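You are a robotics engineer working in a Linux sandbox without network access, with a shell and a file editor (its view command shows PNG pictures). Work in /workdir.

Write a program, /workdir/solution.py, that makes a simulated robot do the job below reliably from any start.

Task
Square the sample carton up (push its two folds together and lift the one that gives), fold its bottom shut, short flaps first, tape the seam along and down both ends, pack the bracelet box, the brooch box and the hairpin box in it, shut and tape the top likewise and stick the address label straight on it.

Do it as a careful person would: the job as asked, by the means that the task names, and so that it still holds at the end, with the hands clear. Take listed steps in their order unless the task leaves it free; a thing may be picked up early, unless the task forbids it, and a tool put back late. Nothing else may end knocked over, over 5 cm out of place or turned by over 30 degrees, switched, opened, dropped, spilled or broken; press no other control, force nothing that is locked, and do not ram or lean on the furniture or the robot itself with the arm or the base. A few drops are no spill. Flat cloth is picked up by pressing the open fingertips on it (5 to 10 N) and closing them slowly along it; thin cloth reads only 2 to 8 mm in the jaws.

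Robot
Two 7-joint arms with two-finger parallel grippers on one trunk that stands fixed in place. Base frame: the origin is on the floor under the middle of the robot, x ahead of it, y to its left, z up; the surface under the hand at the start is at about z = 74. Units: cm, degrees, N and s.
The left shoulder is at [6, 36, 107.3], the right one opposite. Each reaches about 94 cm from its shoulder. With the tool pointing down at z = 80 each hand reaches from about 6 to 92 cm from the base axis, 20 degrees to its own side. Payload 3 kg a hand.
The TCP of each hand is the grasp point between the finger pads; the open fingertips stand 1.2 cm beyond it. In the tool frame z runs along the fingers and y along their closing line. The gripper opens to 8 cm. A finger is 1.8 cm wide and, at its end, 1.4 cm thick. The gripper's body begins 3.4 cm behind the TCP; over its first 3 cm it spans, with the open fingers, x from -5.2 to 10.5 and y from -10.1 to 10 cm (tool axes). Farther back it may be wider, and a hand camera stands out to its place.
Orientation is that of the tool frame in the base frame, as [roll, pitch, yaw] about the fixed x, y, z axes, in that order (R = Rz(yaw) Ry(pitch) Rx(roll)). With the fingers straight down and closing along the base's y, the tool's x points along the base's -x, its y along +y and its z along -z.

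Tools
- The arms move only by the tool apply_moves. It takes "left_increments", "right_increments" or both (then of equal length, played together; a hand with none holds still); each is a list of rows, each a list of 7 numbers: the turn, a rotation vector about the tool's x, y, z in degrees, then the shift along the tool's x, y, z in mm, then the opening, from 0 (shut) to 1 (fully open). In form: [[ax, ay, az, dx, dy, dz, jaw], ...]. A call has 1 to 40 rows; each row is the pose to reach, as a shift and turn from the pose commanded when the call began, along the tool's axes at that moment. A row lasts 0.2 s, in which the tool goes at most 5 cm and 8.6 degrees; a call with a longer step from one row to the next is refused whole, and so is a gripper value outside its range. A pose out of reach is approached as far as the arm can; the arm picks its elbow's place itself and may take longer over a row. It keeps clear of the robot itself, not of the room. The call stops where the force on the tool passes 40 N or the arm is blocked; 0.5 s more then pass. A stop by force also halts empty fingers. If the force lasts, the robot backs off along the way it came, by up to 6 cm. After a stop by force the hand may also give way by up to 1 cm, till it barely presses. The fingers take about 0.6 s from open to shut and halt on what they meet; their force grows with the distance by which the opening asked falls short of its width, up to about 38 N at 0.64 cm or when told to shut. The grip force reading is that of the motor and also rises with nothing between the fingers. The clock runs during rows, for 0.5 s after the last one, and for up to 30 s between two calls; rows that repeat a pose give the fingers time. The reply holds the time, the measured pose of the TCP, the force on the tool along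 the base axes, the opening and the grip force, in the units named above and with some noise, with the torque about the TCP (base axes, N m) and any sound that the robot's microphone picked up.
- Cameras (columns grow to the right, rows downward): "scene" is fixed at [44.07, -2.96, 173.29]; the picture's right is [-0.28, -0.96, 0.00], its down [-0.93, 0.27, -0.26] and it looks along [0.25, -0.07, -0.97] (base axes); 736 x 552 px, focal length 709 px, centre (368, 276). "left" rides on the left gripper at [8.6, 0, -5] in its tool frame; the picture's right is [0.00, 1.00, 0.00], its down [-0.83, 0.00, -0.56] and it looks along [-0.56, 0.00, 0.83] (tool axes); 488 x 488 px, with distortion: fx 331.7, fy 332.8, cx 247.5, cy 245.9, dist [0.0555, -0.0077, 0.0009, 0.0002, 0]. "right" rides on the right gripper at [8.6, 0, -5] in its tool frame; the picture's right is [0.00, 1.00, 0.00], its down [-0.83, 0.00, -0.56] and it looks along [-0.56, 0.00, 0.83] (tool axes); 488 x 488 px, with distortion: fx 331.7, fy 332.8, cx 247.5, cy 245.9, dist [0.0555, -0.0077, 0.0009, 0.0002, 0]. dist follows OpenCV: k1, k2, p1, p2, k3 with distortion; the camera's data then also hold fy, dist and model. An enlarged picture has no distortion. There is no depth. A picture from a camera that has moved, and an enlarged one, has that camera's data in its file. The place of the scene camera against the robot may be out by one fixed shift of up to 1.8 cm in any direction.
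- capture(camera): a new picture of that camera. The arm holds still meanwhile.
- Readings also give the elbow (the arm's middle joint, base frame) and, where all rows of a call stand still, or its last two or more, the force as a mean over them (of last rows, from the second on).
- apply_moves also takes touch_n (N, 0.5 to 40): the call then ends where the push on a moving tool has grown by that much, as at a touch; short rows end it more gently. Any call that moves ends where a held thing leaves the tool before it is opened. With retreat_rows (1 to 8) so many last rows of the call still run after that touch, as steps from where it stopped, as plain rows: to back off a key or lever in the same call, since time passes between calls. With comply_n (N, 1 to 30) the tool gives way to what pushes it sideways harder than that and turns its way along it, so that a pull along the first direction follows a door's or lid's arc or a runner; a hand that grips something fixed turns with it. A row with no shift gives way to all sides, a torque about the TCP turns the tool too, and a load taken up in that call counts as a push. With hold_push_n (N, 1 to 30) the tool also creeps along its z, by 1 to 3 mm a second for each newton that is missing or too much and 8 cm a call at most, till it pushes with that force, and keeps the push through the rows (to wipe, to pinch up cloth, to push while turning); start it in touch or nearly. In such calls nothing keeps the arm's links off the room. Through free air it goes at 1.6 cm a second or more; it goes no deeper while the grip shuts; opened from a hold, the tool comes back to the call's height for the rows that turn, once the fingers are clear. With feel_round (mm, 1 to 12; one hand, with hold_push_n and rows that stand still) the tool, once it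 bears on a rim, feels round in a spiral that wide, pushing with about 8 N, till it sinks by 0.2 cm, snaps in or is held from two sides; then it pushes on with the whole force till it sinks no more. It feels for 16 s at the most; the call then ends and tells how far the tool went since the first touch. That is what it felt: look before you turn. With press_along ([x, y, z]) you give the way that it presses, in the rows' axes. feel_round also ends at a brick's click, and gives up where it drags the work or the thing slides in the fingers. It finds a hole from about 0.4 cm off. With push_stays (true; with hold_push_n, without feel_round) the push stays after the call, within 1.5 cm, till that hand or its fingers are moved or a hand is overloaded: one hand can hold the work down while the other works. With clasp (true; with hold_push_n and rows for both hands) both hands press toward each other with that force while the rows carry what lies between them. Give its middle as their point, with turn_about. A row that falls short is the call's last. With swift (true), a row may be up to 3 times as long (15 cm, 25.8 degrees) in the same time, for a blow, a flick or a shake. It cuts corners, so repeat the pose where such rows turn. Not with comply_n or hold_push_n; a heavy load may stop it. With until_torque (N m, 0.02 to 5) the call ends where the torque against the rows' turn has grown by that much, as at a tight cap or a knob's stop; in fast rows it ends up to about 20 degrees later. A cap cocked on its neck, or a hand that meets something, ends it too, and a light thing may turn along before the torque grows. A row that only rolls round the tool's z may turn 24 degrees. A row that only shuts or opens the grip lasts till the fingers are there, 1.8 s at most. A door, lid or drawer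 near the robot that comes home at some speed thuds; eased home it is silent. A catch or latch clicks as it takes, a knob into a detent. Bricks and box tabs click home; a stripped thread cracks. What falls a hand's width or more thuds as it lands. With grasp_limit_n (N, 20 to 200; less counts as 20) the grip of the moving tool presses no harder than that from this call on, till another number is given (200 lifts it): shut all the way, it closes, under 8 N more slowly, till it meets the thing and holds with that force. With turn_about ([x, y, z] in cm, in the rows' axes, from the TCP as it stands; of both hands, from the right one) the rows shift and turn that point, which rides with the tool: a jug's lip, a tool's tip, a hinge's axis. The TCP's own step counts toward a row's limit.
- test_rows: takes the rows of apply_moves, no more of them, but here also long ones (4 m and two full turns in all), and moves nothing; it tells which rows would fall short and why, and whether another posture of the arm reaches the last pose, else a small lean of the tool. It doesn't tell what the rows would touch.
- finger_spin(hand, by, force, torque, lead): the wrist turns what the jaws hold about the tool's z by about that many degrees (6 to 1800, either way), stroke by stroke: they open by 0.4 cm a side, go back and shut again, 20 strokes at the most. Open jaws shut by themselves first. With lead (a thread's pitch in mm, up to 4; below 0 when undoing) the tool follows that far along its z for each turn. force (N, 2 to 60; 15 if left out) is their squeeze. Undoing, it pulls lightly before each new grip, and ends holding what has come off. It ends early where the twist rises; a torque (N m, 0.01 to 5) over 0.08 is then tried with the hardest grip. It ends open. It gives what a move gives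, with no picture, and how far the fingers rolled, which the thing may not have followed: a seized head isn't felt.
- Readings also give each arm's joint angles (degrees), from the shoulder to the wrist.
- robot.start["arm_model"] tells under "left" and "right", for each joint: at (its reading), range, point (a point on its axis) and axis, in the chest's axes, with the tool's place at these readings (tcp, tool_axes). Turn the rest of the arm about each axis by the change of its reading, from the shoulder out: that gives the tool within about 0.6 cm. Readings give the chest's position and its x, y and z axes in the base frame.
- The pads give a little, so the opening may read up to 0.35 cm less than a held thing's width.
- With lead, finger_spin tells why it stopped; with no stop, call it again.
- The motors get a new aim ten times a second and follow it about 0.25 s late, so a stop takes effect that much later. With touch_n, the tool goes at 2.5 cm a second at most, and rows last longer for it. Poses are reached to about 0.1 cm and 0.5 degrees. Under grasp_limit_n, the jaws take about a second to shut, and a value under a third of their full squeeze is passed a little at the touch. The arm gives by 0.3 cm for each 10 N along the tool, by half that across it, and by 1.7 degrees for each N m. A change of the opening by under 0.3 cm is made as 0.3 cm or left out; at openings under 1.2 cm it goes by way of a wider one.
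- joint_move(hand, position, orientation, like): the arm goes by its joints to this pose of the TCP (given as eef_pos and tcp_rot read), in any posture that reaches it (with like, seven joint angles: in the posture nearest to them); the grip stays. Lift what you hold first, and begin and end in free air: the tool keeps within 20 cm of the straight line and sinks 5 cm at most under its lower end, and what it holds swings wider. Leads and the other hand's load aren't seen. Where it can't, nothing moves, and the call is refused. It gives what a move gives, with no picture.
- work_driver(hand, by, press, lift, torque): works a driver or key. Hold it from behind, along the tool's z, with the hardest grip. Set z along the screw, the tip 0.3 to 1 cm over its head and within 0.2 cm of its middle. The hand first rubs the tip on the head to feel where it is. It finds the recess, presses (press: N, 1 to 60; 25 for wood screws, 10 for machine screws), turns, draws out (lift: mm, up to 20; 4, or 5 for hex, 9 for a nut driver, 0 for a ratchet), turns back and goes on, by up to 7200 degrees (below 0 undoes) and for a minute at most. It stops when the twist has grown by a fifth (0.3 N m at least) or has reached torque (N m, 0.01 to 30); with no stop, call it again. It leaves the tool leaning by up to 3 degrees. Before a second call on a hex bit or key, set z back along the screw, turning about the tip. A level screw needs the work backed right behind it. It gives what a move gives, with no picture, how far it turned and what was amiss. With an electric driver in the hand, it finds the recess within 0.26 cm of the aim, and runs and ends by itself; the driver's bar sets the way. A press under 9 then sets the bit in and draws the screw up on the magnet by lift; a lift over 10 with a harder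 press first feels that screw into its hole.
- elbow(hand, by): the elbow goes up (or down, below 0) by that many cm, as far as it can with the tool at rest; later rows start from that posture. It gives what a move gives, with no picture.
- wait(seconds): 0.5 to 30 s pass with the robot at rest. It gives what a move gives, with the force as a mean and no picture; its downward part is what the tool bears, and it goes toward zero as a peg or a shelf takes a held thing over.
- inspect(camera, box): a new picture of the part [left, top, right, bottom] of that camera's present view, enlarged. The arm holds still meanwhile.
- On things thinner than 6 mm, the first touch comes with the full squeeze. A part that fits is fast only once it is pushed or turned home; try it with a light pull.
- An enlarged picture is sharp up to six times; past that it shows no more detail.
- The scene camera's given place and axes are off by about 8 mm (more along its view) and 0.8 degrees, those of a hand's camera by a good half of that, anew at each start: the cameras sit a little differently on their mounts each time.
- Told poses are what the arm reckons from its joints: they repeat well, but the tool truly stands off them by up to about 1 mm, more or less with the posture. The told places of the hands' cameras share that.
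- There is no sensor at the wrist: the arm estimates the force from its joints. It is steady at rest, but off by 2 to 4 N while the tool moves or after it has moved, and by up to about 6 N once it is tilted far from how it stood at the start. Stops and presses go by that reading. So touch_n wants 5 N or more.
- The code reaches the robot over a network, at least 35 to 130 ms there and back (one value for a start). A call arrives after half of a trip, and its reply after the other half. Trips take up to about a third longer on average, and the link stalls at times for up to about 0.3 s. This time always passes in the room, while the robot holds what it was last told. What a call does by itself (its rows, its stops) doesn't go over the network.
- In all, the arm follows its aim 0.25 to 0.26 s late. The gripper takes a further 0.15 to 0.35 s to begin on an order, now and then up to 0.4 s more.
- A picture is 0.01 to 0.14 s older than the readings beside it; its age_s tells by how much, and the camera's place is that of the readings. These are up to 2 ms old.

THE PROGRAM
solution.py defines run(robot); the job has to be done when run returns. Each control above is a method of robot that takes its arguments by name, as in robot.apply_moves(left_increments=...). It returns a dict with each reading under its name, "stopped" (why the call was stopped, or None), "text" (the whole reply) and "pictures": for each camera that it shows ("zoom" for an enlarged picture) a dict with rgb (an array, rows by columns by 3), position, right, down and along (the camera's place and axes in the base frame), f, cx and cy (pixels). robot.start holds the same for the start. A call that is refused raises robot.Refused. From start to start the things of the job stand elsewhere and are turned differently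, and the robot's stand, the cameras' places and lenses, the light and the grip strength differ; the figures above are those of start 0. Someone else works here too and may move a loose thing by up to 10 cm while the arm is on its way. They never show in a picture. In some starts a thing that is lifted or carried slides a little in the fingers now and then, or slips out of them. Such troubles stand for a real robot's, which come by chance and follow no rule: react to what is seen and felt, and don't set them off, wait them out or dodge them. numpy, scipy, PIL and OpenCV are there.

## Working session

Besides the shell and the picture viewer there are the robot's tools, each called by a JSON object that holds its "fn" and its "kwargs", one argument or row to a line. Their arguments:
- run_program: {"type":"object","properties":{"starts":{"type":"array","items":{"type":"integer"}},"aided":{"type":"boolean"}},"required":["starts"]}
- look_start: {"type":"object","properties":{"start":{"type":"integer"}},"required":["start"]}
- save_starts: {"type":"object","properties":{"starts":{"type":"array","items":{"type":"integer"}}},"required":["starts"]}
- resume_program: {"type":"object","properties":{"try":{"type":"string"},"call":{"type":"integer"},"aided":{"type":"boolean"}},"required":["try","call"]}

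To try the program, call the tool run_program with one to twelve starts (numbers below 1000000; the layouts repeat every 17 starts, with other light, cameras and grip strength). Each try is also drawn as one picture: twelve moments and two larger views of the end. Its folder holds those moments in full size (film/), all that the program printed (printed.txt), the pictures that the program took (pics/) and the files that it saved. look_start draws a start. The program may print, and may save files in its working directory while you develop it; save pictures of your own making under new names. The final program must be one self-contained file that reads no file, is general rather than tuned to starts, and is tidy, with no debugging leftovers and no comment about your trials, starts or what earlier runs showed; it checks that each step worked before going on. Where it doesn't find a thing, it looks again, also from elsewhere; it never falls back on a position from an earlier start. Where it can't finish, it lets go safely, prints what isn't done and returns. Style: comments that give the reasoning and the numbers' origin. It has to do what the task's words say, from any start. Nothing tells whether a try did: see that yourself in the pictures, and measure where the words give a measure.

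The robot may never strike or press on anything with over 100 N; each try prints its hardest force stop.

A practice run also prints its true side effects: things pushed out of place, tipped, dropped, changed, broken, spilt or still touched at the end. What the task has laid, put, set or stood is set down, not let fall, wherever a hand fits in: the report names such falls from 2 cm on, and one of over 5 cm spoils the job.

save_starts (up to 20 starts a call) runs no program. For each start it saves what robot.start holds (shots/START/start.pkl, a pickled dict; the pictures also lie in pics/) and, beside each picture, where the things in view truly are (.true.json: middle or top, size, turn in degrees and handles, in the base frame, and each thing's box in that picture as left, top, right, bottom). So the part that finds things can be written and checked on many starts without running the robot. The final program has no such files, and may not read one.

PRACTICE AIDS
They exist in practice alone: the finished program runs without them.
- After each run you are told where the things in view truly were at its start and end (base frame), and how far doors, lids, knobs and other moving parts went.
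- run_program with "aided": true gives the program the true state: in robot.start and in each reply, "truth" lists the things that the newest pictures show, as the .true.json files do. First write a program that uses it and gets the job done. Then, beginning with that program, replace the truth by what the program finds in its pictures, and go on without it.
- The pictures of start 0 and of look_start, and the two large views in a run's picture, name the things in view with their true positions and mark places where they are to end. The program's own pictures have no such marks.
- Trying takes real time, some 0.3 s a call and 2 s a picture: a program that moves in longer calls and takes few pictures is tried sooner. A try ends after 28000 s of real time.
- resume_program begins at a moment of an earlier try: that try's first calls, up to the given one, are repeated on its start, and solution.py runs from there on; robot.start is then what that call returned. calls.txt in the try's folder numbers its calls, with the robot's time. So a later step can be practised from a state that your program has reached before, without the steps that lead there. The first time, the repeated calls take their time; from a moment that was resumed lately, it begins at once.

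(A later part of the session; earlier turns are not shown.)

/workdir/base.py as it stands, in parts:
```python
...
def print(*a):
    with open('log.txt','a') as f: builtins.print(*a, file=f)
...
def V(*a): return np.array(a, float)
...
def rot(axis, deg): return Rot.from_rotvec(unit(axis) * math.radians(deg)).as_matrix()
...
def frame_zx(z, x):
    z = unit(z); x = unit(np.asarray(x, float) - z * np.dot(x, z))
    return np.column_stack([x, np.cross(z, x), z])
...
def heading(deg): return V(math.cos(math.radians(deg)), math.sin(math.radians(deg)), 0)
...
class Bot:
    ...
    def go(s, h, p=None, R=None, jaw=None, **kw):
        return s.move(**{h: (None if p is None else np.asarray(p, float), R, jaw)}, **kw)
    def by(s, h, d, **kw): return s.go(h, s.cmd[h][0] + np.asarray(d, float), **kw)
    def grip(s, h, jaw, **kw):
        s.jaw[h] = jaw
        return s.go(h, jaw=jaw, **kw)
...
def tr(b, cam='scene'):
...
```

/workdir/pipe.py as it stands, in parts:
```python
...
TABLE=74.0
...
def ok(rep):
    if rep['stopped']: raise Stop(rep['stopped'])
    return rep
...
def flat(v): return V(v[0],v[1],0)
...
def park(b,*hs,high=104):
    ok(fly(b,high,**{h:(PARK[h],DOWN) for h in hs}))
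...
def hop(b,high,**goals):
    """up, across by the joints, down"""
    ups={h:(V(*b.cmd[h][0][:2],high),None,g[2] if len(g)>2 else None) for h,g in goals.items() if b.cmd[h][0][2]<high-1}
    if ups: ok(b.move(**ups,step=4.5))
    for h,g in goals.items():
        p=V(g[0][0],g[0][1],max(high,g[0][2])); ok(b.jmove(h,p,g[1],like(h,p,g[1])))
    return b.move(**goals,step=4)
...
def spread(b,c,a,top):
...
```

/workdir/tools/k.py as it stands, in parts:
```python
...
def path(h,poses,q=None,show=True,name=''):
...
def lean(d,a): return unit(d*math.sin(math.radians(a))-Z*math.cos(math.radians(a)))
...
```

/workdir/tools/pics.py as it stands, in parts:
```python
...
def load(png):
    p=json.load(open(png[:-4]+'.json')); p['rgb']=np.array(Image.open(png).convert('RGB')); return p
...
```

```bash
cd /workdir && cat base.py && cat pipe.py && cat solution.py
```

```text
import math, time, builtins
def print(*a):
    with open('log.txt','a') as f: builtins.print(*a, file=f)
import numpy as np
import cv2
from scipy.spatial.transform import Rotation as Rot
np.set_printoptions(precision=2, suppress=True, linewidth=150)
def V(*a): return np.array(a, float)
def unit(v):
    v = np.asarray(v, float); return v / np.linalg.norm(v)
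X, Y, Z = np.eye(3)
def rot(axis, deg): return Rot.from_rotvec(unit(axis) * math.radians(deg)).as_matrix()
def frame(z, y):
    z = unit(z); y = unit(np.asarray(y, float) - z * np.dot(y, z))
    return np.column_stack([np.cross(y, z), y, z])
def frame_zx(z, x):
    z = unit(z); x = unit(np.asarray(x, float) - z * np.dot(x, z))
    return np.column_stack([x, np.cross(z, x), z])
DOWN = frame(-Z, Y)
def down(yaw): return rot(Z, yaw) @ DOWN
def rotvec(R): return np.degrees(Rot.from_matrix(R).as_rotvec())
def ang(Ra, Rb): return float(np.linalg.norm(rotvec(Ra.T @ Rb)))
def heading(deg): return V(math.cos(math.radians(deg)), math.sin(math.radians(deg)), 0)
def fmt(v, n=1): return '[' + ' '.join(f'{x:.{n}f}' for x in v) + ']'
HANDS = ('left', 'right')
CAM_AT = V(8.6, 0, -5); CAM_ALONG = unit([-0.56, 0, 0.83])
class Bot:
    def __init__(s, robot):
        s.r = robot; s.last = robot.start; s.cmd = {}; s.jaw = {}; s.truth = {}; s.n = 0; s.verbose = True
        s.take(robot.start)
        for h in HANDS:
            s.cmd[h] = s.pose(h); s.jaw[h] = min(1, s.last[h + '_gripper_width'] / 8)
    def take(s, rep):
        if 'left_eef_pos' in rep: s.last = rep
        tr = rep.get('truth')
        if tr:
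            for t in tr: s.truth[t['name'].replace('sample carton ', '')] = t
            s.seen = [t['name'].replace('sample carton ', '') for t in tr]
        return rep
    def call(s, name, **kw):
        s.n += 1
        return s.take(getattr(s.r, name)(**kw))
    def pose(s, h):
        return V(*s.last[h + '_eef_pos']), Rot.from_euler('xyz', s.last[h + '_tcp_rot'], degrees=True).as_matrix()
    def force(s, h): return V(*s.last[h + '_ft_force'])
    def width(s, h): return s.last[h + '_gripper_width']
    def joints(s, h): return V(*s.last[h + '_joint angles'])
    def status(s, h):
        p, R = s.pose(h)
        return f"{h[0].upper()} {fmt(p)} e{np.linalg.norm(p - s.cmd[h][0]):.1f}/{ang(R, s.cmd[h][1]):.0f} F{fmt(s.force(h),0)} w{s.width(h):.1f}/{s.last[h + '_grip_force']:.0f}"
    def move(s, left=None, right=None, step=3.0, turn=7.0, hold=0, **opts):
        """Waypoints (p, R, jaw), None = keep; both lists are played together."""
        ways = {h: (w if isinstance(w, list) else [w]) for h, w in (('left', left), ('right', right)) if w is not None}
        n = max(len(w) for w in ways.values())
        at = {h: (*s.cmd[h], s.jaw[h]) for h in ways}
        rows = {h: [] for h in ways}
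        for i in range(n):
            to = {}
            for h, w in ways.items():
                g = tuple(w[min(i, len(w) - 1)]) + (None,) * 3
                to[h] = tuple(a if b is None else b for a, b in zip(at[h], g))
            k = max(1, *[math.ceil(max(np.linalg.norm(to[h][0] - at[h][0]) / step, ang(at[h][1], to[h][1]) / turn) - 1e-6) for h in ways])
            for h in ways:
                rv = Rot.from_matrix(at[h][1].T @ to[h][1]).as_rotvec()
                for j in range(1, k + 1):
                    t = j / k
                    rows[h].append((at[h][0] + t * (to[h][0] - at[h][0]), at[h][1] @ Rot.from_rotvec(rv * t).as_matrix(), at[h][2] + t * (to[h][2] - at[h][2])))
            at = to
        for h in ways: rows[h] += [rows[h][-1]] * hold
        total = len(next(iter(rows.values())))
        for a in range(0, total, 40):
            kw = {}
            for h in ways:
                p0, R0 = s.cmd[h]
                kw[h + '_increments'] = [[*map(float, rotvec(R0.T @ R)), *map(float, 10 * R0.T @ (p - p0)), float(min(1, max(0, j)))] for p, R, j in rows[h][a:a + 40]]
            rep = s.call('apply_moves', **kw, **opts)
            for h in ways:
                p, R, j = rows[h][a:a + 40][-1]
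                s.cmd[h] = (p, R); s.jaw[h] = j
            if s.verbose:
                print(f"#{s.n} t{rep['clock']}", *[s.status(h) for h in ways], (rep['stopped'] or '')[11:90], *[l[:150] for l in rep['text'].split('\n') if not l.startswith(('left_', 'right_', 'clock', 'chest', 'left joints', 'right joints','stop'))])
            if rep['stopped'] or 'hold_push_n' in opts or 'comply_n' in opts:
                for h in ways: s.cmd[h] = s.pose(h)
                if rep['stopped']: break
            for h in ways:
                if np.linalg.norm(s.pose(h)[0] - s.cmd[h][0]) > 1.5 or ang(s.pose(h)[1], s.cmd[h][1]) > 6:
                    print('   SHORT', h, s.joints(h)); s.cmd[h] = s.pose(h); rep['stopped'] = 'short'
            if rep['stopped']: break
        return rep
    def go(s, h, p=None, R=None, jaw=None, **kw):
        return s.move(**{h: (None if p is None else np.asarray(p, float), R, jaw)}, **kw)
    def by(s, h, d, **kw): return s.go(h, s.cmd[h][0] + np.asarray(d, float), **kw)
    def grip(s, h, jaw, **kw):
        s.jaw[h] = jaw
        return s.go(h, jaw=jaw, **kw)
    def jmove(s, h, p, R, like=None):
        kw = {} if like is None else {'like': [float(x) for x in like]}
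        rep = s.call('joint_move', hand=h, position=[float(x) for x in p], orientation=[float(x) for x in Rot.from_matrix(R).as_euler('xyz', degrees=True)], **kw)
        s.cmd[h] = (np.asarray(p, float), R)
        if s.verbose: print(f"#{s.n} t{rep['clock']} J", s.status(h), s.joints(h), rep['stopped'] or '')
        if rep['stopped']: s.cmd[h] = s.pose(h)
        return rep
    def cap(s, cam='scene'):
        return s.call('capture', camera=cam)['pictures'][cam]
    def zoom(s, cam, box):
        return s.call('inspect', camera=cam, box=[int(x) for x in box])['pictures']['zoom']
    def zoom_at(s, cam, pic, p, half):
        u, v = project(pic, p); H, W = pic['rgb'].shape[:2]
        hh = half * H / W
        u = min(max(u, half), W - half); v = min(max(v, hh), H - hh)
        return s.zoom(cam, [u - half, v - hh, u + half, v + hh])
def view_pose(target, d, dist, y):
    """Tool pose whose camera looks along d at target from dist; y = picture's right."""
    C = frame(d, y); Ct = frame(CAM_ALONG, Y)
    R = C @ Ct.T
    return np.asarray(target, float) - unit(d) * dist - R @ CAM_AT, R
def project(pic, P):
    d = np.asarray(P, float) - V(*pic['position'])
    z = d @ V(*pic['along']); x = d @ V(*pic['right']) / z; y = d @ V(*pic['down']) / z
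    if pic.get('dist') is not None:
        k1, k2, p1, p2, k3 = pic['dist']; r2 = x * x + y * y; k = 1 + r2 * (k1 + r2 * (k2 + r2 * k3))
        x, y = x * k + 2 * p1 * x * y + p2 * (r2 + 2 * x * x), y * k + p1 * (r2 + 2 * y * y) + 2 * p2 * x * y
    return np.stack([pic['cx'] + pic['f'] * x, pic['cy'] + pic.get('fy', pic['f']) * y], -1)
def ray(pic, uv):
    uv = np.asarray(uv, float)
    x = (uv[..., 0] - pic['cx']) / pic['f']; y = (uv[..., 1] - pic['cy']) / pic.get('fy', pic['f'])
    if pic.get('dist') is not None:
        k1, k2, p1, p2, k3 = pic['dist']; x0, y0 = x, y
        for _ in range(6):
            r2 = x * x + y * y; k = 1 + r2 * (k1 + r2 * (k2 + r2 * k3))
            x, y = (x0 - 2 * p1 * x * y - p2 * (r2 + 2 * x * x)) / k, (y0 - p1 * (r2 + 2 * y * y) - 2 * p2 * x * y) / k
    return x[..., None] * V(*pic['right']) + y[..., None] * V(*pic['down']) + V(*pic['along'])
def on_plane(pic, uv, z, n=Z):
    r = ray(pic, uv); c = V(*pic['position'])
    return c + r * ((z - c @ n) / (r @ n))[..., None]
def tr(b, cam='scene'):
    if cam: b.cap(cam)
    T = b.truth; out = []
    c = T.get('sample carton')
    if c and 'sample carton' in b.seen: out.append(f"C{c['centre']} y{c['yaw']} t{c['tilt']}")
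    if 'inside' in b.seen: out.append(f"in{T['inside'].get('top')} {T['inside'].get('yaw')}")
    for n in sorted(b.seen):
        if 'now' in T[n]: out.append(''.join(w[0] for w in n.split()[:2]) + f"={T[n]['now']:.0f}")
    print('   T', *out)
def lean(d, a): return unit(np.asarray(d) * math.sin(math.radians(a)) - Z * math.cos(math.radians(a)))
def hinge(b, name):
    """truth: hinge point, axis, inward normal (upright flaps only)."""
    f = b.truth[name]; a = unit(V(*f['axis']) * [1, 1, 0])
    m = np.cross(a, Z); P = V(*f['pivot'])
    return P, a, m, f['now']
ROLLER=V(23.2,-3.2,0)
def grip_T(s,gu=3.5,gw=0.45):
    zt=V(math.sin(math.radians(s)),0,-math.cos(math.radians(s))); xt=V(math.cos(math.radians(s)),0,math.sin(math.radians(s)))
    return V(gu,0,gw), frame_zx(zt,xt)
def gun_pose(roller,t,L,grip):
    w=np.cross(Z,t); G=rot(w,L)@np.column_stack([-Z,-t,w])
    return roller+G@(grip[0]-ROLLER), G@grip[1]
from base import *
TABLE=74.0
def split(h,R):
    """tilt (rotation vector) and yaw of a tool frame, yaw unwrapped into the wrist's range"""
    z=R[:,2]; ax=np.cross(-Z,z); s=np.linalg.norm(ax)
    tilt=ax/s*math.atan2(s,-z[2]) if s>1e-9 else np.zeros(3)
    x=Rot.from_rotvec(-tilt).as_matrix()@R[:,0]
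    yaw=math.degrees(math.atan2(-x[1],-x[0]))
    lo=-265 if h=='left' else -95
    return tilt,(yaw-lo)%360+lo
def arcs(h,p0,R0,p1,R1):
    (t0,y0),(t1,y1)=split(h,R0),split(h,R1)
    n=max(1,math.ceil((abs(y1-y0)+math.degrees(np.linalg.norm(t1-t0)))/30))
    return [(p0+(p1-p0)*k/n,Rot.from_rotvec(t0+(t1-t0)*k/n).as_matrix()@down(y0+(y1-y0)*k/n)) for k in range(1,n+1)]
def fly(b,high,**goals):
    ways={}
    for h,(p,R,*j) in goals.items():
        p0,R0=b.cmd[h]; p=np.asarray(p,float)
        a=V(p0[0],p0[1],max(p0[2],high)); e=V(p[0],p[1],max(p[2],high))
        mid=arcs(h,a,R0,e,R)
        ways[h]=[(a,R0),mid,(p,R),j[0] if j else None]
    n=max(len(w[1]) for w in ways.values())
    out={h:[w[0]]+[(*q,w[3]) for q in w[1]+[w[1][-1]]*(n-len(w[1]))]+[w[2]] for h,w in ways.items()}
    return b.move(**out,step=4.5,turn=8)
class Stop(Exception): pass
def ok(rep):
    if rep['stopped']: raise Stop(rep['stopped'])
    return rep
def hd(v): return math.degrees(math.atan2(v[1],v[0]))
def flat(v): return V(v[0],v[1],0)
PARK={'left':V(45,30,104),'right':V(45,-45,104)}
def park(b,*hs,high=104):
    ok(fly(b,high,**{h:(PARK[h],DOWN) for h in hs}))
def home(b,h):
    b.jmove(h,PARK[h],DOWN,like=[0,0,0,135,0,50,0])
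def see_flat(b):
    tr(b); c=b.truth['sample carton']; h=heading(c['yaw'])
    return flat(c['centre'])+7.5*h,h
FLAT=V(57,-18,0)
def drag(b):
    for k in range(3):
        F,h=see_flat(b)
        if np.linalg.norm(F-FLAT)<2 and abs(hd(h)+90)<5: return F,h
        ok(fly(b,84,right=(F+3*h+78*Z,down(hd(h)+90),1)))
        b.by('right',-3*Z,touch_n=6,step=0.5)
        z=b.cmd['right'][0][2]-0.25
        b.go('right',V(*b.cmd['right'][0][:2],z))
        ok(b.go('right',FLAT-3*Y+z*Z,down(0),step=1,turn=2))
        park(b,'right',high=84)
    return see_flat(b)
def squeeze(b,F,h):
    e=np.cross(Z,h); R=frame(-Z,e)
    Rl=R if R[:,0]@h<0 else frame(-Z,-e)
    ok(fly(b,90,left=(F-21.3*h+79*Z,Rl,0.6),right=(F+21.3*h+80*Z,Rl,0.6)))
    ok(b.move(left=(F-21.3*h+75.25*Z,),right=(F+21.3*h+76*Z,),step=1))
    b.move(left=(F-18*h+75.25*Z,),right=(F+18*h+76*Z,),step=0.3,touch_n=8)
    mid=flat(b.pose('left')[0]+b.pose('right')[0])/2
    L=mid-18.5*h+TABLE*Z
    def right(th,sq,dz):
        t=math.radians(th); return (L+22*h+0.36*Z+15*(math.cos(t)*h+math.sin(t)*Z)+(0.8-sq+0.36*math.sin(t))*h+dz*Z,Rl)
    def left(th,sq,al):
        R=rot(np.cross(h,Z),al)@Rl; a=math.radians(al)
        return (L-(0.36*math.sin(math.radians(th))+0.8*math.cos(a)+0.9*math.sin(a)-sq)*h+(0.05+1.2*math.cos(a)+0.6*math.sin(a))*Z,R)
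    tab=((2,.8,0,1.12),(6,.8,0,1.12),(14,.8,0,1.1),(22,.4,0,1.0),(35,0.25,5,0.7),(45,0.25,12,0.5),(55,0.25,20,0.3),(68,0.25,21,0.3))
    ok(b.move(right=right(2,.8,1.12),left=left(2,.8,0),step=0.3,hold=2))
    ok(b.move(right=[right(th,sq,dz) for th,sq,al,dz in tab[1:]],left=[left(th,sq,al) for th,sq,al,dz in tab[1:]],step=0.6,turn=2,hold=2)); tr(b,None)
    ok(b.move(right=[right(th,-0.3,1.0) for th in (55,45,35,25)]+[right(20,-2,1.0)],step=0.7))
    ok(b.move(left=(b.cmd['left'][0]-2*h+10*Z,),right=(b.cmd['right'][0]+10*Z,)))
    return L,h
C=V(55,-10,0); AX=heading(-60); NX=np.cross(Z,AX)
def stand(b,L,h):
    e=np.cross(Z,h); ax=np.cross(e,Z)
    park(b,'right',high=95); tr(b)
    R0=down(hd(h)); tilt=lambda a: rot(ax,a)@R0
    edge=flat(L)+19*h-12.3*e
    ok(fly(b,95,left=(edge-2*e+80.4*Z,tilt(45),1)))
    ok(b.go('left',edge+3.3*e+80.4*Z,step=1)); tr(b,None)
    ok(b.move(left=[(edge+3.3*e+84*Z,tilt(55),0.5),(edge+3.0*e+87*Z,tilt(60),0.2)],step=1,turn=3)); tr(b,None)
    b.grip('left',0,hold=3); tr(b); b.cap('left')
    goal=C+7.68*NX-6*AX
    ok(b.move(left=[(edge+8*e+97*Z,tilt(30)),(goal+101*Z,down(hd(AX)))],step=2,turn=4)); tr(b,None)
    b.go('left',goal+94*Z,touch_n=5,step=0.5); tr(b,None); print(b.truth['back bottom flap'],b.truth['back wall'])
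    b.grip('left',0.25,hold=2); ok(b.by('left',7*Z)); park(b,'left'); tr(b); print(b.truth['back bottom flap'],b.truth['back wall'])
def push(m,le): return frame_zx(lean(m,le),-Z)
def square(b,c,a,th0):
    n=np.cross(Z,a); G=c+7.68*n+2*a
    R=frame_zx(lean(-a,25),Z)
    ok(fly(b,104,right=(G+102*Z+2*a,R,0.3))); ok(b.go('right',G+97.0*Z,step=1)); b.grip('right',0,hold=3); tr(b,None)
    H=c+7.5*n-11*a
    def wall(th,out=0):
        t=math.radians(th); d=-a*math.cos(t)-n*math.sin(t); m=a*math.sin(t)-n*math.cos(t)
        return (H+7.2*d-(1.8+out)*m+89*Z,push(m,60),1)
    ok(fly(b,106,left=wall(th0,3.5)))
    ok(b.move(left=[wall(th) for th in np.linspace(th0,70,5)],step=1,turn=3)); tr(b,None)
    ok(b.move(left=[wall(th) for th in (80,90,100,108)],step=1,turn=3)); tr(b,None)
    ok(b.move(left=[wall(th) for th in (100,90)],step=1,turn=3)); tr(b)
def short(b,hand,c,m,top,side=0*X):
    P=c-11*m+top*Z+side
    for o,dz,le in ((-1.8,-0.5,62),(-1.8,4,65),(0.8,3.6,65),(2.0,2.0,65),(2.0,0.6,55),(2.0,0.2,52),(1.8,-0.3,48)):
        ok(b.go(hand,P+o*m+dz*Z,push(m,le),1,step=0.7,turn=3)); tr(b,None)
def fence(b,hand,c,m,top):
    P=c-11*m+top*Z
    ok(b.move(**{hand:[(P+1.5*m+3.5*Z,push(m,50)),(P-3*m+3*Z,),(P-3*m-2*Z,),(P-1.8*m-2*Z,)]},step=1.5)); tr(b,None)
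def crease_pose(c,m,n,top,inner,dz,gap=None,skew=12):
    """inner: how far in from the wall the inner finger's face stands"""
    gap=gap or min(8,2*inner+0.6)
    x=rot(Z,skew if np.cross(-n,-m)[2]>0 else -skew)@(-n)
    return (c-11*m+(inner-gap/2)*m+(top+dz)*Z,frame_zx(lean(m,8),x),gap/8)
def crease(b,hand,c,m,n,top,gap=1.6):
    P=lambda inner,dz,g: crease_pose(c,m,n,top,inner,dz,g)
    ok(hop(b,top+15,**{hand:P(3.0,6,6)}))
    ok(b.move(**{hand:[P(3.0,1,5),P(2.4,-1,3.4),P(2.0,-2.2,3.0)]},step=0.7,hold=2)); tr(b,None)
    ok(b.move(**{hand:P(gap-0.5,-2.2,gap)},step=0.3,hold=4)); tr(b,None)
    ok(b.move(**{hand:[P(2.4,-2,3.6),P(2.6,2,4),P(1,8,4)]},step=0.7)); tr(b)
def vise(b,c,a,top,at=4,le=32):
    n=np.cross(Z,a)
    def P(m,o,dz): return (c+at*a-7.5*m+o*m+(top+dz)*Z,push(m,le),1)
    both=lambda o,dz: dict(right=P(n,o,dz),left=P(-n,o,dz))
    ok(hop(b,top+15,**both(-4,5.5))); tr(b)
    for o,dz in ((-1.8,5.5),(0.6,5.2),(2.4,4),(3.0,2.8),(3.0,1.7)):
        ok(b.move(**both(o,dz),step=0.7)); tr(b,None)
def hold_pose(c,a,top,off,dz,at=-9.6,le=55):
    return (c+at*a+off*np.cross(Z,a)+(top+dz)*Z,push(a,le),1)
def like(h,p,R):
    s=1 if h=='left' else -1
    az=hd(p-V(6,36*s,0)); yaw=split(h,R)[1]
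    return [-s*az,15,0,120,0,50,s*(yaw-az)]
def hop(b,high,**goals):
    """up, across by the joints, down"""
    ups={h:(V(*b.cmd[h][0][:2],high),None,g[2] if len(g)>2 else None) for h,g in goals.items() if b.cmd[h][0][2]<high-1}
    if ups: ok(b.move(**ups,step=4.5))
    for h,g in goals.items():
        p=V(g[0][0],g[0][1],max(high,g[0][2])); ok(b.jmove(h,p,g[1],like(h,p,g[1])))
    return b.move(**goals,step=4)
GRIP=grip_T(25.5,3.5,0)
def gt(b):
    for k in b.seen:
        if 'tape' in k: print('  ',{a:v for a,v in b.truth[k].items() if a!='box'})
def take_gun(b,g=None):
    g=g or b.truth['blue tape gun']; G=rot(Z,g['yaw']); H=V(*g['centre'][:2],76.6)-G@V(9.3,1.7,0)
    grip=grip_T(29); p,R=H+G@grip[0],G@grip[1]
    b.jmove('right',p+12*Z,R,like=[-30,20,10,110,0,50,-165])
    b.go('right',p+1*Z,jaw=0.6); b.go('right',p-1*Z,touch_n=6,step=0.5)
    b.by('right',0.15*Z)
    b.grip('right',0,hold=4)
    b.by('right',12*Z,step=1.5); b.by('right',20*Z)
def gun_back(b,g,slant=23.4):
    G=rot(Z,g['yaw']); H=V(*g['centre'][:2],76.6)-G@V(9.3,1.7,0)
    grip=grip_T(slant,3.3,0); p,R=H+G@grip[0],G@grip[1]
    ok(b.jmove('right',p+22*Z,R,like=[-60,30,40,125,-40,10,-185]))
    ok(b.go('right',p+1.5*Z)); b.go('right',p-1*Z,touch_n=5,step=0.4)
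    b.grip('right',0.6,hold=3); ok(b.by('right',20*Z))
def flip(b,c,a,to,z0=83.0,sq=0.35):
    def tool(m,cc,roll,e,out=0):
        R=rot(np.cross(Z,m),e)@frame_zx(m,Z); k=0.9*np.sign(e)
        p=-(11.36-sq+out)*m+k*Z-R@V(k,0,1.2); T=rot(a,roll)
        return (cc+T@p,T@R,1)
    both=lambda *q: dict(left=tool(a,*q),right=tool(-a,*q))
    s=both(c+(z0+6)*Z,0,26,5)
    ok(b.jmove('right',*s['right'][:2],like=[9,46,-8,94,56,88,32])); ok(b.jmove('left',*s['left'][:2],like=[16,24,16,136,144,41,8]))
    ok(b.move(**both(c+z0*Z,0,26,2.5))); tr(b)
    ok(b.move(**both(c+z0*Z,0,26,0),step=0.5,hold=2)); tr(b,None)
    z1=TABLE+91.56-z0
    for q in ((c+(z0+4)*Z,0,20),(to+94*Z,0,0),(to+94*Z,60,0),(to+94*Z,120,0),(to+94*Z,180,0),(to+(z1+3)*Z,180,-40)):
        ok(b.move(**both(*q),step=2,turn=6)); tr(b); print(b.joints('left'),b.joints('right'))
    ok(b.move(**both(to+(z1-0.1)*Z,180,-40),step=0.7,hold=2)); tr(b,None)
    ok(b.move(**both(to+(z1-0.1)*Z,180,-40,3),step=0.7)); tr(b,None)
    ok(b.move(**both(to+(z1+15)*Z,180,-40,3))); tr(b)
def on_flap(c,m,top,half,th,r,face):
    """point on a flap hinged at c-half*m; th>0 folds toward m; face=+1 inner, -1 outer"""
    t=math.radians(th); d=m*math.sin(t)+Z*math.cos(t); nn=m*math.cos(t)-Z*math.sin(t)
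    return c-half*m+top*Z+r*d+face*0.18*nn
def tip_pose(point,R,x):
    return (point-R@V(x,0,1.2),R,1)
def spread(b,c,a,top):
    n=np.cross(Z,a)
    def P(m,th,r,le,inn=0,up=0):
        R=frame_zx(lean(m,le),-m)
        return tip_pose(on_flap(c,m,top,7.5,th,r,1)+inn*m+up*Z,R,0.9)
    both=lambda *q: dict(right=P(n,*q),left=P(-n,*q))
    ok(hop(b,104,**both(0,5.5,25,2,4))); ok(b.move(**both(0,5.5,25,2)))
    for th,le in ((0,25),(-20,25),(-40,25),(-60,15),(-80,8),(-100,0),(-115,0),(-130,0)):
        ok(b.move(**both(th,5.5,le),step=0.8,hold=2)); tr(b,None)
    ok(b.move(**both(-60,5.5,0,0,4))); tr(b)
import sys; sys.path.insert(0,'/workdir')
from pipe import *
def run(robot):
    b = Bot(robot)
    def where():
        tr(b); a=heading(b.truth['sample carton']['yaw']); return flat(b.truth['inside']['top']),a,np.cross(Z,a)
    try:
        c,a,n=where()
        for k in ('front top flap','left top flap','inside','sample carton','bracelet box'): print({q:v for q,v in b.truth.get(k,{}).items() if q not in ('box','name')})
        spread(b,c,a,83.8)
    except Stop as e: print('STOP',e); tr(b)
```

```bash
cd /workdir
cat runs/049_start4/log.txt | cut -c1-420 | head -12; ls runs/049_start4 runs/049_start4/film; cat shots/4/pics/*scene*.true.json | head -c 6000
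```

```text
   T C[61.6, -6.0, 79.0] y-57.0 t90 in[55.2, -10.2, 74.8] -57.0 bt=1 bw=93 fb=90 ft=1 lb=90 lt=1 lw=87 rb=91 rt=2 rw=87
{'centre': [61.6, -6.1, 87.6], 'handles': [[61.5, -6.1, 90.6]], 'moves': 'turns', 'axis': [0.55, -0.84, 0.0], 'pivot': [61.6, -6.0, 83.8], 'now': 1.0, 'shut_open': [90.0, 0.0]}
{'centre': [49.3, -1.2, 87.2], 'handles': [[49.3, -1.3, 90.2]], 'moves': 'turns', 'axis': [0.81, 0.59, 0.0], 'pivot': [49.2, -1.2, 83.4], 'now': 1.4, 'shut_open': [90.0, 0.0]}
{'top': [55.2, -10.2, 74.8], 'size': [20.8, 13.8], 'yaw': -57.0}
{'centre': [61.6, -6.0, 79.0], 'size': [22.0, 9.6, 0.4], 'yaw': -57.0, 'tilt': 90, 'foot_top_z': [74.2, 83.8]}
{'centre': [68.0, 6.8, 75.6], 'size': [5.0, 10.5, 3.2], 'yaw': 150.0, 'tilt': 0, 'foot_top_z': [74.0, 77.2]}
#2 t309.0 L [46.9 2.6 104.0] e0.0/0 F[-2 1 3] w8.0/0 R [65.2 -22.6 104.0] e0.1/0 F[2 -1 -1] w8.0/0 
#3 t312.2 J R [51.0 -12.9 104.0] e0.0/0 F[1 2 -0] w8.0/0 [ 14.3 -13.8  13.6 147.4  14.2  21.6 -16.7] 
#4 t315.3 J L [59.4 -7.4 104.0] e0.1/0 F[-0 1 -0] w8.0/0 [  14.2   35.9   26.3   75.9    8.5   79.9 -111.7] 
#5 t316.4 L [59.4 -7.5 94.8] e0.0/0 F[1 0 1] w8.0/0 R [51.0 -12.9 94.8] e0.1/0 F[-1 1 -0] w8.0/0 
#6 t317.4 L [59.4 -7.5 90.8] e0.1/0 F[0 2 1] w8.0/0 R [51.0 -12.8 90.8] e0.1/0 F[0 1 1] w8.0/0 
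#7 t318.9 L [61.0 -6.4 90.8] e0.1/0 F[-2 -0 1] w8.0/0 R [49.4 -14.1 90.8] e0.1/0 F[2 4 2] w8.0/0 
runs/049_start4:
calls.txt
film
film.png
log.txt
pics
printed.txt
solution.py

runs/049_start4/film:
00_262s.png
01_276s.png
02_276s.png
03_291s.png
04_308s.png
05_308s.png
06_308s.png
07_308s.png
08_325s.png
09_331s.png
10_331s.png
11_331s.png
{"time_s": 0.0, "things": [{"name": "sample carton", "centre": [66.5, -14.0, 74.2], "size": [22.0, 9.6, 0.4], "yaw": -93.0, "tilt": 0, "foot_top_z": [74.0, 74.3], "box": [333, 309, 442, 362]}, {"name": "bracelet box", "centre": [68.0, 6.8, 75.6], "size": [5.0, 10.5, 3.2], "yaw": 150.0, "tilt": 0, "foot_top_z": [74.0, 77.2], "box": [256, 342, 324, 378]}, {"name": "sample carton inside", "top": [62.3, -13.8, 81.8], "size": [20.8, 13.8], "yaw": -93.0}, {"name": "brooch box", "centre": [51.8, 11.8, 75.8], "size": [5.2, 7.5, 3.6], "yaw": -61.0, "tilt": 0, "foot_top_z": [74.0, 77.6], "box": [283, 441, 344, 478]}, {"name": "hairpin box", "centre": [51.0, 26.4, 75.5], "size": [4.4, 9.5, 3.0], "yaw": 151.0, "tilt": 0, "foot_top_z": [74.0, 77.0]}, {"name": "address label", "centre": [78.5, 17.6, 81.5], "size": [7.6, 11.4, 0.0], "yaw": -98.0, "tilt": 0, "foot_top_z": [81.4, 81.6], "box": [155, 289, 227, 376]}, {"name": "sample carton back bottom flap", "centre": [57.1, -28.5, 75.1], "handles": [[53.9, -31.9, 75.1]], "moves": "turns", "axis": [-0.06, -1.0, 0.0], "pivot": [60.9, -28.7, 75.1], "now": 0.0, "shut_open": [90.0, 0.0], "box": [445, 291, 580, 357]}, {"name": "sample carton front bottom flap", "centre": [57.9, -13.5, 74.2], "handles": [[55.1, -9.8, 74.2]], "moves": "turns", "axis": [0.06, 1.0, 0.0], "pivot": [61.7, -13.8, 74.2], "now": 0.0, "shut_open": [90.0, 0.0], "box": [363, 317, 500, 402]}, {"name": "sample carton left bottom flap",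 "centre": [58.5, -10.1, 74.8], "handles": [[55.4, -12.3, 74.9]], "moves": "turns", "axis": [-0.06, -1.0, 0.03], "pivot": [62.3, -10.3, 74.8], "now": 0.0, "shut_open": [90.0, 0.0], "box": [362, 316, 464, 400]}, {"name": "sample carton back wall", "centre": [65.7, -29.0, 75.1], "moves": "turns", "axis": [-1.0, 0.06, 0.0], "pivot": [65.1, -40.0, 74.9], "now": 178.0, "shut_open": [90.0, 0.0], "box": [413, 211, 532, 318]}, {"name": "sample carton left wall", "centre": [66.7, -10.5, 74.8], "moves": "turns", "axis": [-1.0, 0.06, 0.0], "pivot": [66.3, -18.0, 74.9], "now": 2.0, "shut_open": [90.0, 0.0], "box": [334, 270, 441, 359]}, {"name": "sample carton back top flap", "centre": [74.3, -29.5, 75.1], "handles": [[77.3, -29.6, 75.1]], "moves": "turns", "axis": [0.06, 1.0, 0.0], "pivot": [70.5, -29.3, 75.1], "now": 0.0, "shut_open": [90.0, 0.0], "box": [393, 177, 523, 267]}, {"name": "label feeder", "centre": [81.0, 17.2, 77.7], "size": [12.0, 11.8, 7.5], "yaw": -98.0, "tilt": 0, "foot_top_z": [74.0, 81.5], "box": [137, 269, 241, 370]}, {"name": "sample carton front top flap", "centre": [75.2, -14.5, 74.2], "handles": [[78.1, -14.7, 74.2]], "moves": "turns", "axis": [-0.06, -1.0, 0.0], "pivot": [71.3, -14.3, 74.2], "now": 0.0, "shut_open": [90.0, 0.0], "box": [315, 231, 414, 308]}, {"name": "sample carton left top flap", "centre": [75.0, -11.0, 74.8], "handles": [[77.9, -11.2, 74.8]], "moves": "turns", "axis": [0.06, 1.0, -0.03], "pivot": [71.2, -10.8, 74.8], "now": 0.0, "shut_open": [90.0, 0.0], "box": [316, 233, 413, 311]}, {"name": "blue tape gun", "centre": [68.7, -51.2, 76.9], "size": [30.7, 12.5, 5.8], "yaw": 13.0, "tilt": 0, "foot_top_z": [74.0, 79.8], "handles": [[60.0, -55.0, 76.9]], "box": [528, 99, 590, 203]}]}
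```

View /workdir/start0/pics/000_scene.png

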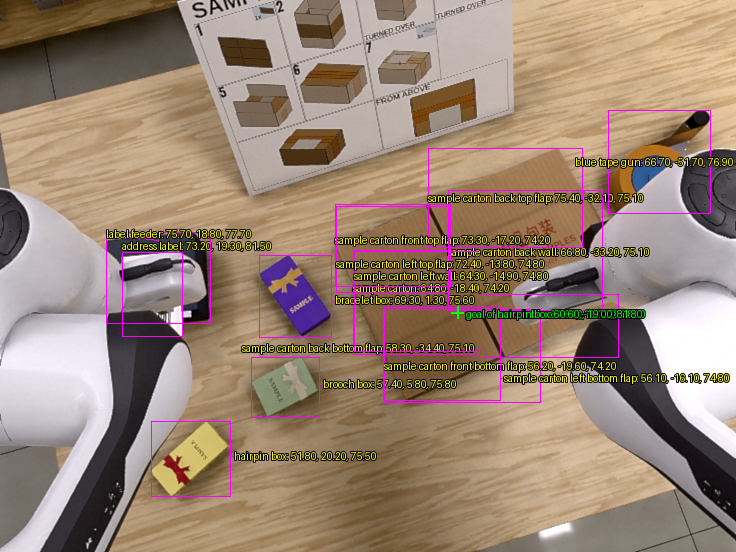

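View /workdir/runs/049_start4/film.png

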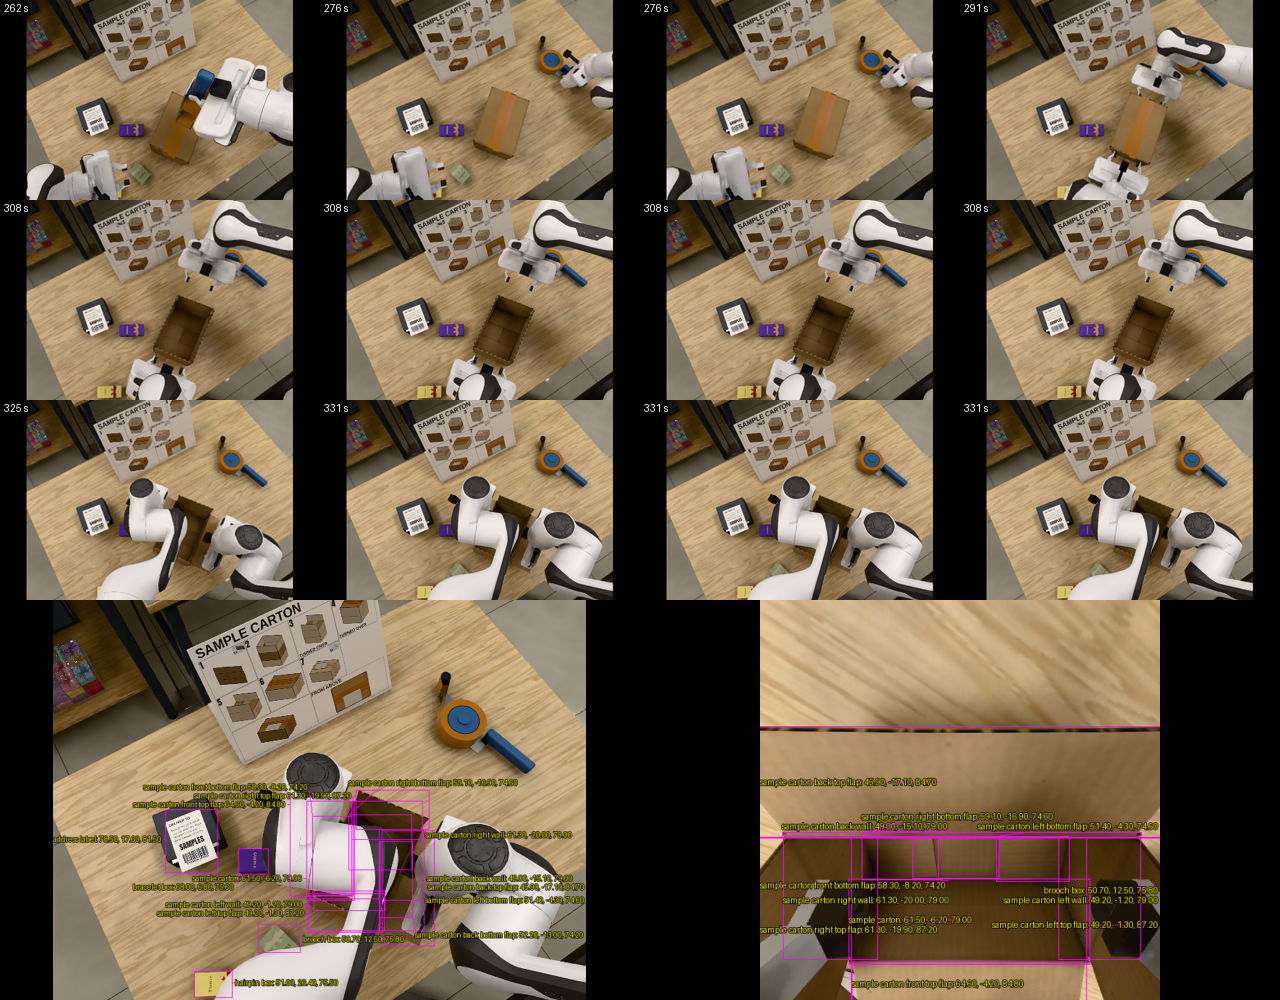

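```bash
cd /workdir && cat tools/k.py tools/log.sh tools/sheet.py tools/layouts.py; cat kin.py; python3 tools/layouts.py
```

```text
import sys,pickle; sys.path.insert(0,'/workdir')
from kin import *
from builtins import print
START=pickle.load(open('/workdir/shots/0/start.pkl','rb'))
A={h:Arm(START,h) for h in HANDS}
HOME={'left':V(10,0,0,125,0,55,10),'right':V(10,0,0,125,0,55,10)}
def path(h,poses,q=None,show=True,name=''):
    a=A[h]; q=HOME[h] if q is None else q
    p0,R0,_,_=a.fk(q); out=[]
    for p,R in poses:
        n=max(1,int(max(np.linalg.norm(p-p0)/5,ang(R,R0)/10))+1); rv=Rot.from_matrix(R0.T@R).as_rotvec(); worst=0
        for i in range(1,n+1):
            q,e=a.ik(p0+(p-p0)*i/n,R0@Rot.from_rotvec(rv*i/n).as_matrix(),q,iters=8 if i<n else 40); 
        pts=a.fk(q)[2]
        if show: print(name,h[0],fmt(p,0),'err%.1f'%e,'q',fmt(q,0),'m%.0f'%a.margin(q),'elbow',fmt(pts[3],0),'wrist',fmt(pts[5],0))
        p0,R0=p,R; out.append((q,e))
    return out
def lean(d,a): return unit(d*math.sin(math.radians(a))-Z*math.cos(math.radians(a)))
def posture(h,p,R,n=1):
    """elbow-up postures with the wrist well bent, best first"""
    a=A[h]; s=1 if h=='left' else -1; out=[]
    az=math.degrees(math.atan2(p[1]-36*s,p[0]-6))
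    for q5 in (-120,0,120):
        for q7 in (-150,-45,60):
            for sw in (0,35):
                q0=V(-s*az-sw,20+sw/2,sw*1.3,115,q5,60,q7)
                q,e=a.ik(p,R,q0,iters=50)
                if e<0.2:
                    el=a.fk(q)[2][3]
                    out.append((min(a.margin(q),q[5],45)+0.1*(el[2]-130),q,el))
    out.sort(key=lambda t:-t[0]); return out[:n]
#!/bin/bash
r=$(ls -d /workdir/runs/* | sort -V | tail -1); cut -c1-${2:-260} $r/log.txt | tail -${1:-60}
import sys,glob,os; sys.path.insert(0,'/workdir/tools')
from montage import montage
# sheet.py [run] cols scale pattern... : montage of the pictures of a run (default newest)
a=sys.argv[1:]
runs=sorted(glob.glob('/workdir/runs/*'),key=lambda r:int(os.path.basename(r).split('_')[0]))
run=runs[-1] if a[0]=='-' else [r for r in runs if int(os.path.basename(r).split('_')[0])==int(a[0])][-1]
fs=[f for f in sorted(glob.glob(run+'/pics/*.png')) if '000_' not in f]
if len(a)>3 and a[3]=='film': fs=sorted(glob.glob(run+'/film/*.png'))
elif len(a)>3 and a[3]!='all': fs=[f for f in fs if any(k in os.path.basename(f) for k in a[3].split(','))]
if len(a)>4: fs=eval('fs['+a[4]+']')
print(run,len(fs)); montage(fs,'/workdir/view/m1.jpg',int(a[1]),float(a[2]),[os.path.basename(f) for f in fs])
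import json,glob,sys; sys.path.insert(0,'/workdir')
from base import *
from builtins import print
from PIL import Image
ims=[]
for s in range(17):
    T={}
    for f in glob.glob(f'/workdir/shots/{s}/pics/*.true.json'):
        for t in json.load(open(f))['things']: T[t['name']]=t
    im=np.full((300,390,3),255,np.uint8)
    def px(p): return (int((45-p[1])*3),int((115-p[0])*3))
    for x in range(20,110,10): cv2.line(im,px((x,45)),px((x,-85)),(225,225,225)); cv2.putText(im,str(x),px((x,45)),0,0.3,(0,0,0))
    for y in range(-80,45,10): cv2.line(im,px((15,y)),px((115,y)),(225,225,225) if y else (150,150,150)); cv2.putText(im,str(y),px((16,y)),0,0.3,(0,0,0))
    def rect(c,yaw,a,b,col):
        u=heading(yaw);v=np.cross(Z,u); c=V(*c)
        cv2.polylines(im,[np.array([px(c+u*i*a/2+v*j*b/2) for i,j in((1,1),(1,-1),(-1,-1),(-1,1))])],True,col,2)
    for n,col in (('bracelet box',(120,0,200)),('brooch box',(0,160,0)),('hairpin box',(200,180,0)),('label feeder',(0,0,0)),('address label',(150,150,150)),('blue tape gun',(0,0,255)),('leaflet',(255,0,0))):
        if n in T: rect(T[n]['centre'],T[n]['yaw'],*T[n]['size'][:2],col)
    c=T.get('sample carton')
    if c:
        u=heading(c['yaw']); m=V(*c['centre'])+7.5*u; rect(m,c['yaw'],37,24.6,(160,90,20)); cv2.circle(im,px(m+18.5*u),4,(160,90,20),-1)
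    cv2.putText(im,str(s),(360,20),0,0.6,(255,0,0)); ims.append(im)
ims+= [np.full_like(im,255)]*3
Image.fromarray(np.vstack([np.hstack(ims[i:i+5]) for i in range(0,20,5)])).save('/workdir/view/m1.jpg',quality=85)
from base import *
def skew_rot(a, t):
    K = np.array([[0, -a[2], a[1]], [a[2], 0, -a[0]], [-a[1], a[0], 0]])
    return np.eye(3) + math.sin(t) * K + (1 - math.cos(t)) * K @ K
class Arm:
    def __init__(s, start, h):
        m = start['arm_model'][h]; c = V(*start['chest position']); A = np.array(start['chest axes']).T
        s.q0 = V(*m['at']); s.lo, s.hi = np.array(m['range']).T
        s.pt = np.array(m['point']) @ A.T + c; s.ax = np.array([unit(a) for a in m['axis']]) @ A.T
        s.tcp = A @ V(*m['tcp']) + c; s.R = Rot.from_matrix(A @ np.array(m['tool_axes']).T).as_matrix()
    def fk(s, q):
        R = np.eye(3); t = np.zeros(3); pts = np.empty((7, 3)); axs = np.empty((7, 3))
        for i in range(7):
            pts[i] = R @ s.pt[i] + t; axs[i] = R @ s.ax[i]
            R = R @ skew_rot(s.ax[i], math.radians(q[i] - s.q0[i])); t = pts[i] - R @ s.pt[i]
        return R @ s.tcp + t, R @ s.R, pts, axs
    def ik(s, p, R, q, iters=60, rest=None):
        q = np.array(q, float); mid = (s.lo + s.hi) / 2; half = (s.hi - s.lo) / 2
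        for k in range(iters):
            pc, Rc, pts, axs = s.fk(q)
            e = np.r_[p - pc, 20 * Rot.from_matrix(R @ Rc.T).as_rotvec()]
            J = np.vstack([np.cross(axs, pc - pts).T, 20 * axs.T])
            Jp = J.T @ np.linalg.inv(J @ J.T + 2 * np.eye(6))
            u = (q - mid) / half; g = -0.15 * u ** 7 if rest is None else np.radians(rest - q) * 0.2 - 0.3 * u ** 9
            dq = Jp @ e + (np.eye(7) - np.linalg.pinv(J) @ J) @ g
            dq *= min(1, 0.3 / (np.abs(dq).max() + 1e-9))
            q = np.clip(q + np.degrees(dq), s.lo, s.hi)
            if np.linalg.norm(e) < 0.02 and np.abs(dq).max() < 2e-3: break
        pc, Rc, pts, _ = s.fk(q)
        return q, np.linalg.norm(p - pc) + ang(R, Rc) / 3
    def margin(s, q): return float(np.minimum(q - s.lo, s.hi - q).min())
```

```bash
cd /workdir && cat >> pipe.py <<'EOF'
def take_box(b,h,name,u,th,inset=1.3,deep=1.2):
    """u: from the gripped end to the far end"""
    t=b.truth[name]; w,l,ht=t['size']
    R=frame_zx(lean(u,th),u); p=flat(t['centre'])-(l/2-inset)*u+(TABLE+ht+1.2-deep)*Z
    ok(hop(b,100,**{h:(p+4*Z,R,min(1,(w+2.4)/8))})); ok(b.go(h,p,step=1.5))
    b.grip(h,0,hold=2,grasp_limit_n=20); ok(b.by(h,3*Z,step=1)); tr(b,None)
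def put_box(b,h,p,u,w):
    R=frame_zx(-Z,u)
    ok(hop(b,100,**{h:(flat(p)+92*Z,R)})); tr(b,h)
    ok(b.go(h,p+2*Z,step=2)); b.go(h,p,step=0.5,hold=2); tr(b,None)
    b.grip(h,(w+0.5)/8,hold=4); ok(b.go(h,flat(p)+98*Z)); tr(b,h)
    for k in b.seen:
        if 'box' in k: print(k,b.truth[k]['centre'],b.truth[k]['yaw'],b.truth[k]['tilt'])
EOF
cat > solution.py <<'EOF'
import sys; sys.path.insert(0,'/workdir')
from pipe import *
def run(robot):
    b = Bot(robot)
    def where():
        tr(b); a=heading(b.truth['sample carton']['yaw']); return flat(b.truth['inside']['top']),a,np.cross(Z,a)
    def along(name,toward):
        u=heading(b.truth[name]['yaw']+90); return u if u@toward>0 else -u
    try:
        print(robot.start.get('arm_model',{}).get('left',{}).get('range'))
        park(b,'right','left'); b.go('left',V(45,45,104))
        c,a,n=where()
        take_box(b,'left','bracelet box',along('bracelet box',Y),17)
        u=rot(Z,10)@a
        put_box(b,'left',c+3.4*a-2.1*n+80.8*Z,-u,5)
        take_box(b,'left','hairpin box',along('hairpin box',Y),20)
        put_box(b,'left',c-3.0*a+2.4*n+80.8*Z,u,4.4)
        take_box(b,'left','brooch box',along('brooch box',Y),0,3.75,1.9)
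        put_box(b,'left',c+80.9*Z,-a,5.2)
        park(b,'left'); tr(b)
    except Stop as e: print('STOP',e); tr(b)
EOF
python3 -c "
import pickle; s=pickle.load(open('shots/0/start.pkl','rb')); print(s['arm_model']['left']['range'], s['arm_model']['right']['range'])"
```

```text
[[-164.0, 164.0], [-99.0, 99.0], [-164.0, 164.0], [6.0, 174.0], [-164.0, 164.0], [-33.0, 179.0], [-209.0, 119.0]] [[-164.0, 164.0], [-99.0, 99.0], [-164.0, 164.0], [6.0, 174.0], [-164.0, 164.0], [-33.0, 179.0], [-209.0, 119.0]]
```

{"fn": "resume_program", "kwargs": {
  "try": "049_start4",
  "call": 189,
  "aided": true
}}

```text
start 4: the program ran to its end; ended at 346 s after 7 calls; force stops 0; side effects: sample carton front top is still touched; sample carton left top is still touched; picture: runs/050_start4/film.png
truly, at the start (base frame, cm): sample carton middle [66.5, -14.0, 74.2], turned -93.0 degrees; bracelet box middle [68.0, 6.8, 75.6], turned 150.0 degrees; sample carton inside top [62.3, -13.8, 81.8], turned -93.0 degrees; brooch box middle [51.8, 11.8, 75.8], turned -61.0 degrees; hairpin box middle [51.0, 26.4, 75.5], turned 151.0 degrees; address label middle [78.5, 17.6, 81.5], turned -98.0 degrees; sample carton back bottom flap middle [57.1, -28.5, 75.1], turned to 0.0 degrees (shut 90.0, open 0.0); sample carton front bottom flap middle [57.9, -13.5, 74.2], turned to 0.0 degrees (shut 90.0, open 0.0); sample carton left bottom flap middle [58.5, -10.1, 74.8], turned to 0.0 degrees (shut 90.0, open 0.0); sample carton back wall middle [65.7, -29.0, 75.1], turned to 178.0 degrees (shut 90.0, open 0.0); sample carton left wall middle [66.7, -10.5, 74.8], turned to 2.0 degrees (shut 90.0, open 0.0); sample carton back top flap middle [74.3, -29.5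, 75.1], turned to 0.0 degrees (shut 90.0, open 0.0); label feeder middle [81.0, 17.2, 77.7], turned -98.0 degrees; sample carton front top flap middle [75.2, -14.5, 74.2], turned to 0.0 degrees (shut 90.0, open 0.0); sample carton left top flap middle [75.0, -11.0, 74.8], turned to 0.0 degrees (shut 90.0, open 0.0); blue tape gun middle [68.7, -51.2, 76.9], turned 13.0 degrees
truly, at the end (base frame, cm): sample carton middle [60.8, -7.9, 78.7], turned -45.0 degrees; bracelet box middle [68.0, 6.8, 75.6], turned 150.0 degrees; sample carton inside top [54.7, -14.0, 76.8], turned -45.0 degrees; brooch box middle [50.7, 12.5, 75.8], turned -73.0 degrees; hairpin box middle [51.0, 26.4, 75.5], turned 151.0 degrees; address label middle [78.5, 17.6, 81.5], turned -98.0 degrees; sample carton front top flap middle [64.3, -4.5, 82.1], turned to -93.7 degrees (shut 90.0, open 0.0); sample carton front bottom flap middle [57.2, -11.5, 75.2], turned to 90.3 degrees (shut 90.0, open 0.0); sample carton left wall middle [47.9, -5.4, 80.9], turned to 87.4 degrees (shut 90.0, open 0.0); sample carton left top flap middle [49.7, -4.0, 88.8], turned to 3.4 degrees (shut 90.0, open 0.0); label feeder middle [81.0, 17.2, 77.7], turned -98.0 degrees; sample carton left bottom flap middle [49.8, -8.9, 76.6], turned to 90.0 degrees (shut 90.0, open 0.0); sample carton right bottom flap middle [60.0, -19.6, 76.7], turned to 90.0 degrees (shut 90.0, open 0.0); sample carton right wall middle [63.7, -21.3, 80.9], turned to 87.4 degrees (shut 90.0, open 0.0); sample carton right top flap middle [65.2, -19.6, 88.8], turned to 1.4 degrees (shut 90.0, open 0.0); sample carton back bottom flap middle [52.4, -17.2, 77.4], turned to 90.3 degrees (shut 90.0, open 0.0)
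truly, parts that move: sample carton back bottom flap turns from 90 (shut) to 0 (open) degrees: 0 at the start, 0 to 90.3 on the way, 90.3 at the end; sample carton front bottom flap turns from 90 (shut) to 0 (open) degrees: 0 at the start, 0 to 90.3 on the way, 90.3 at the end; sample carton left bottom flap turns from 90 (shut) to 0 (open) degrees: 0 at the start, 0 to 90 on the way, 90 at the end; sample carton back wall turns from 90 (shut) to 0 (open) degrees: 178 at the start, 92.6 to 178 on the way, 92.6 at the end; sample carton left wall turns from 90 (shut) to 0 (open) degrees: 2 at the start, 2 to 87.4 on the way, 87.4 at the end; sample carton back top flap turns from 90 (shut) to 0 (open) degrees: 0 at the start, -144.9 to 1.1 on the way, -75.8 at the end; sample carton front top flap turns from 90 (shut) to 0 (open) degrees: 0 at the start, -142.7 to 1 on the way, -93.7 at the end; sample carton left top flap turns from 90 (shut) to 0 (open) degrees: 0 at the start, 0 to 3.4 on the way, 3.4 at the end
```

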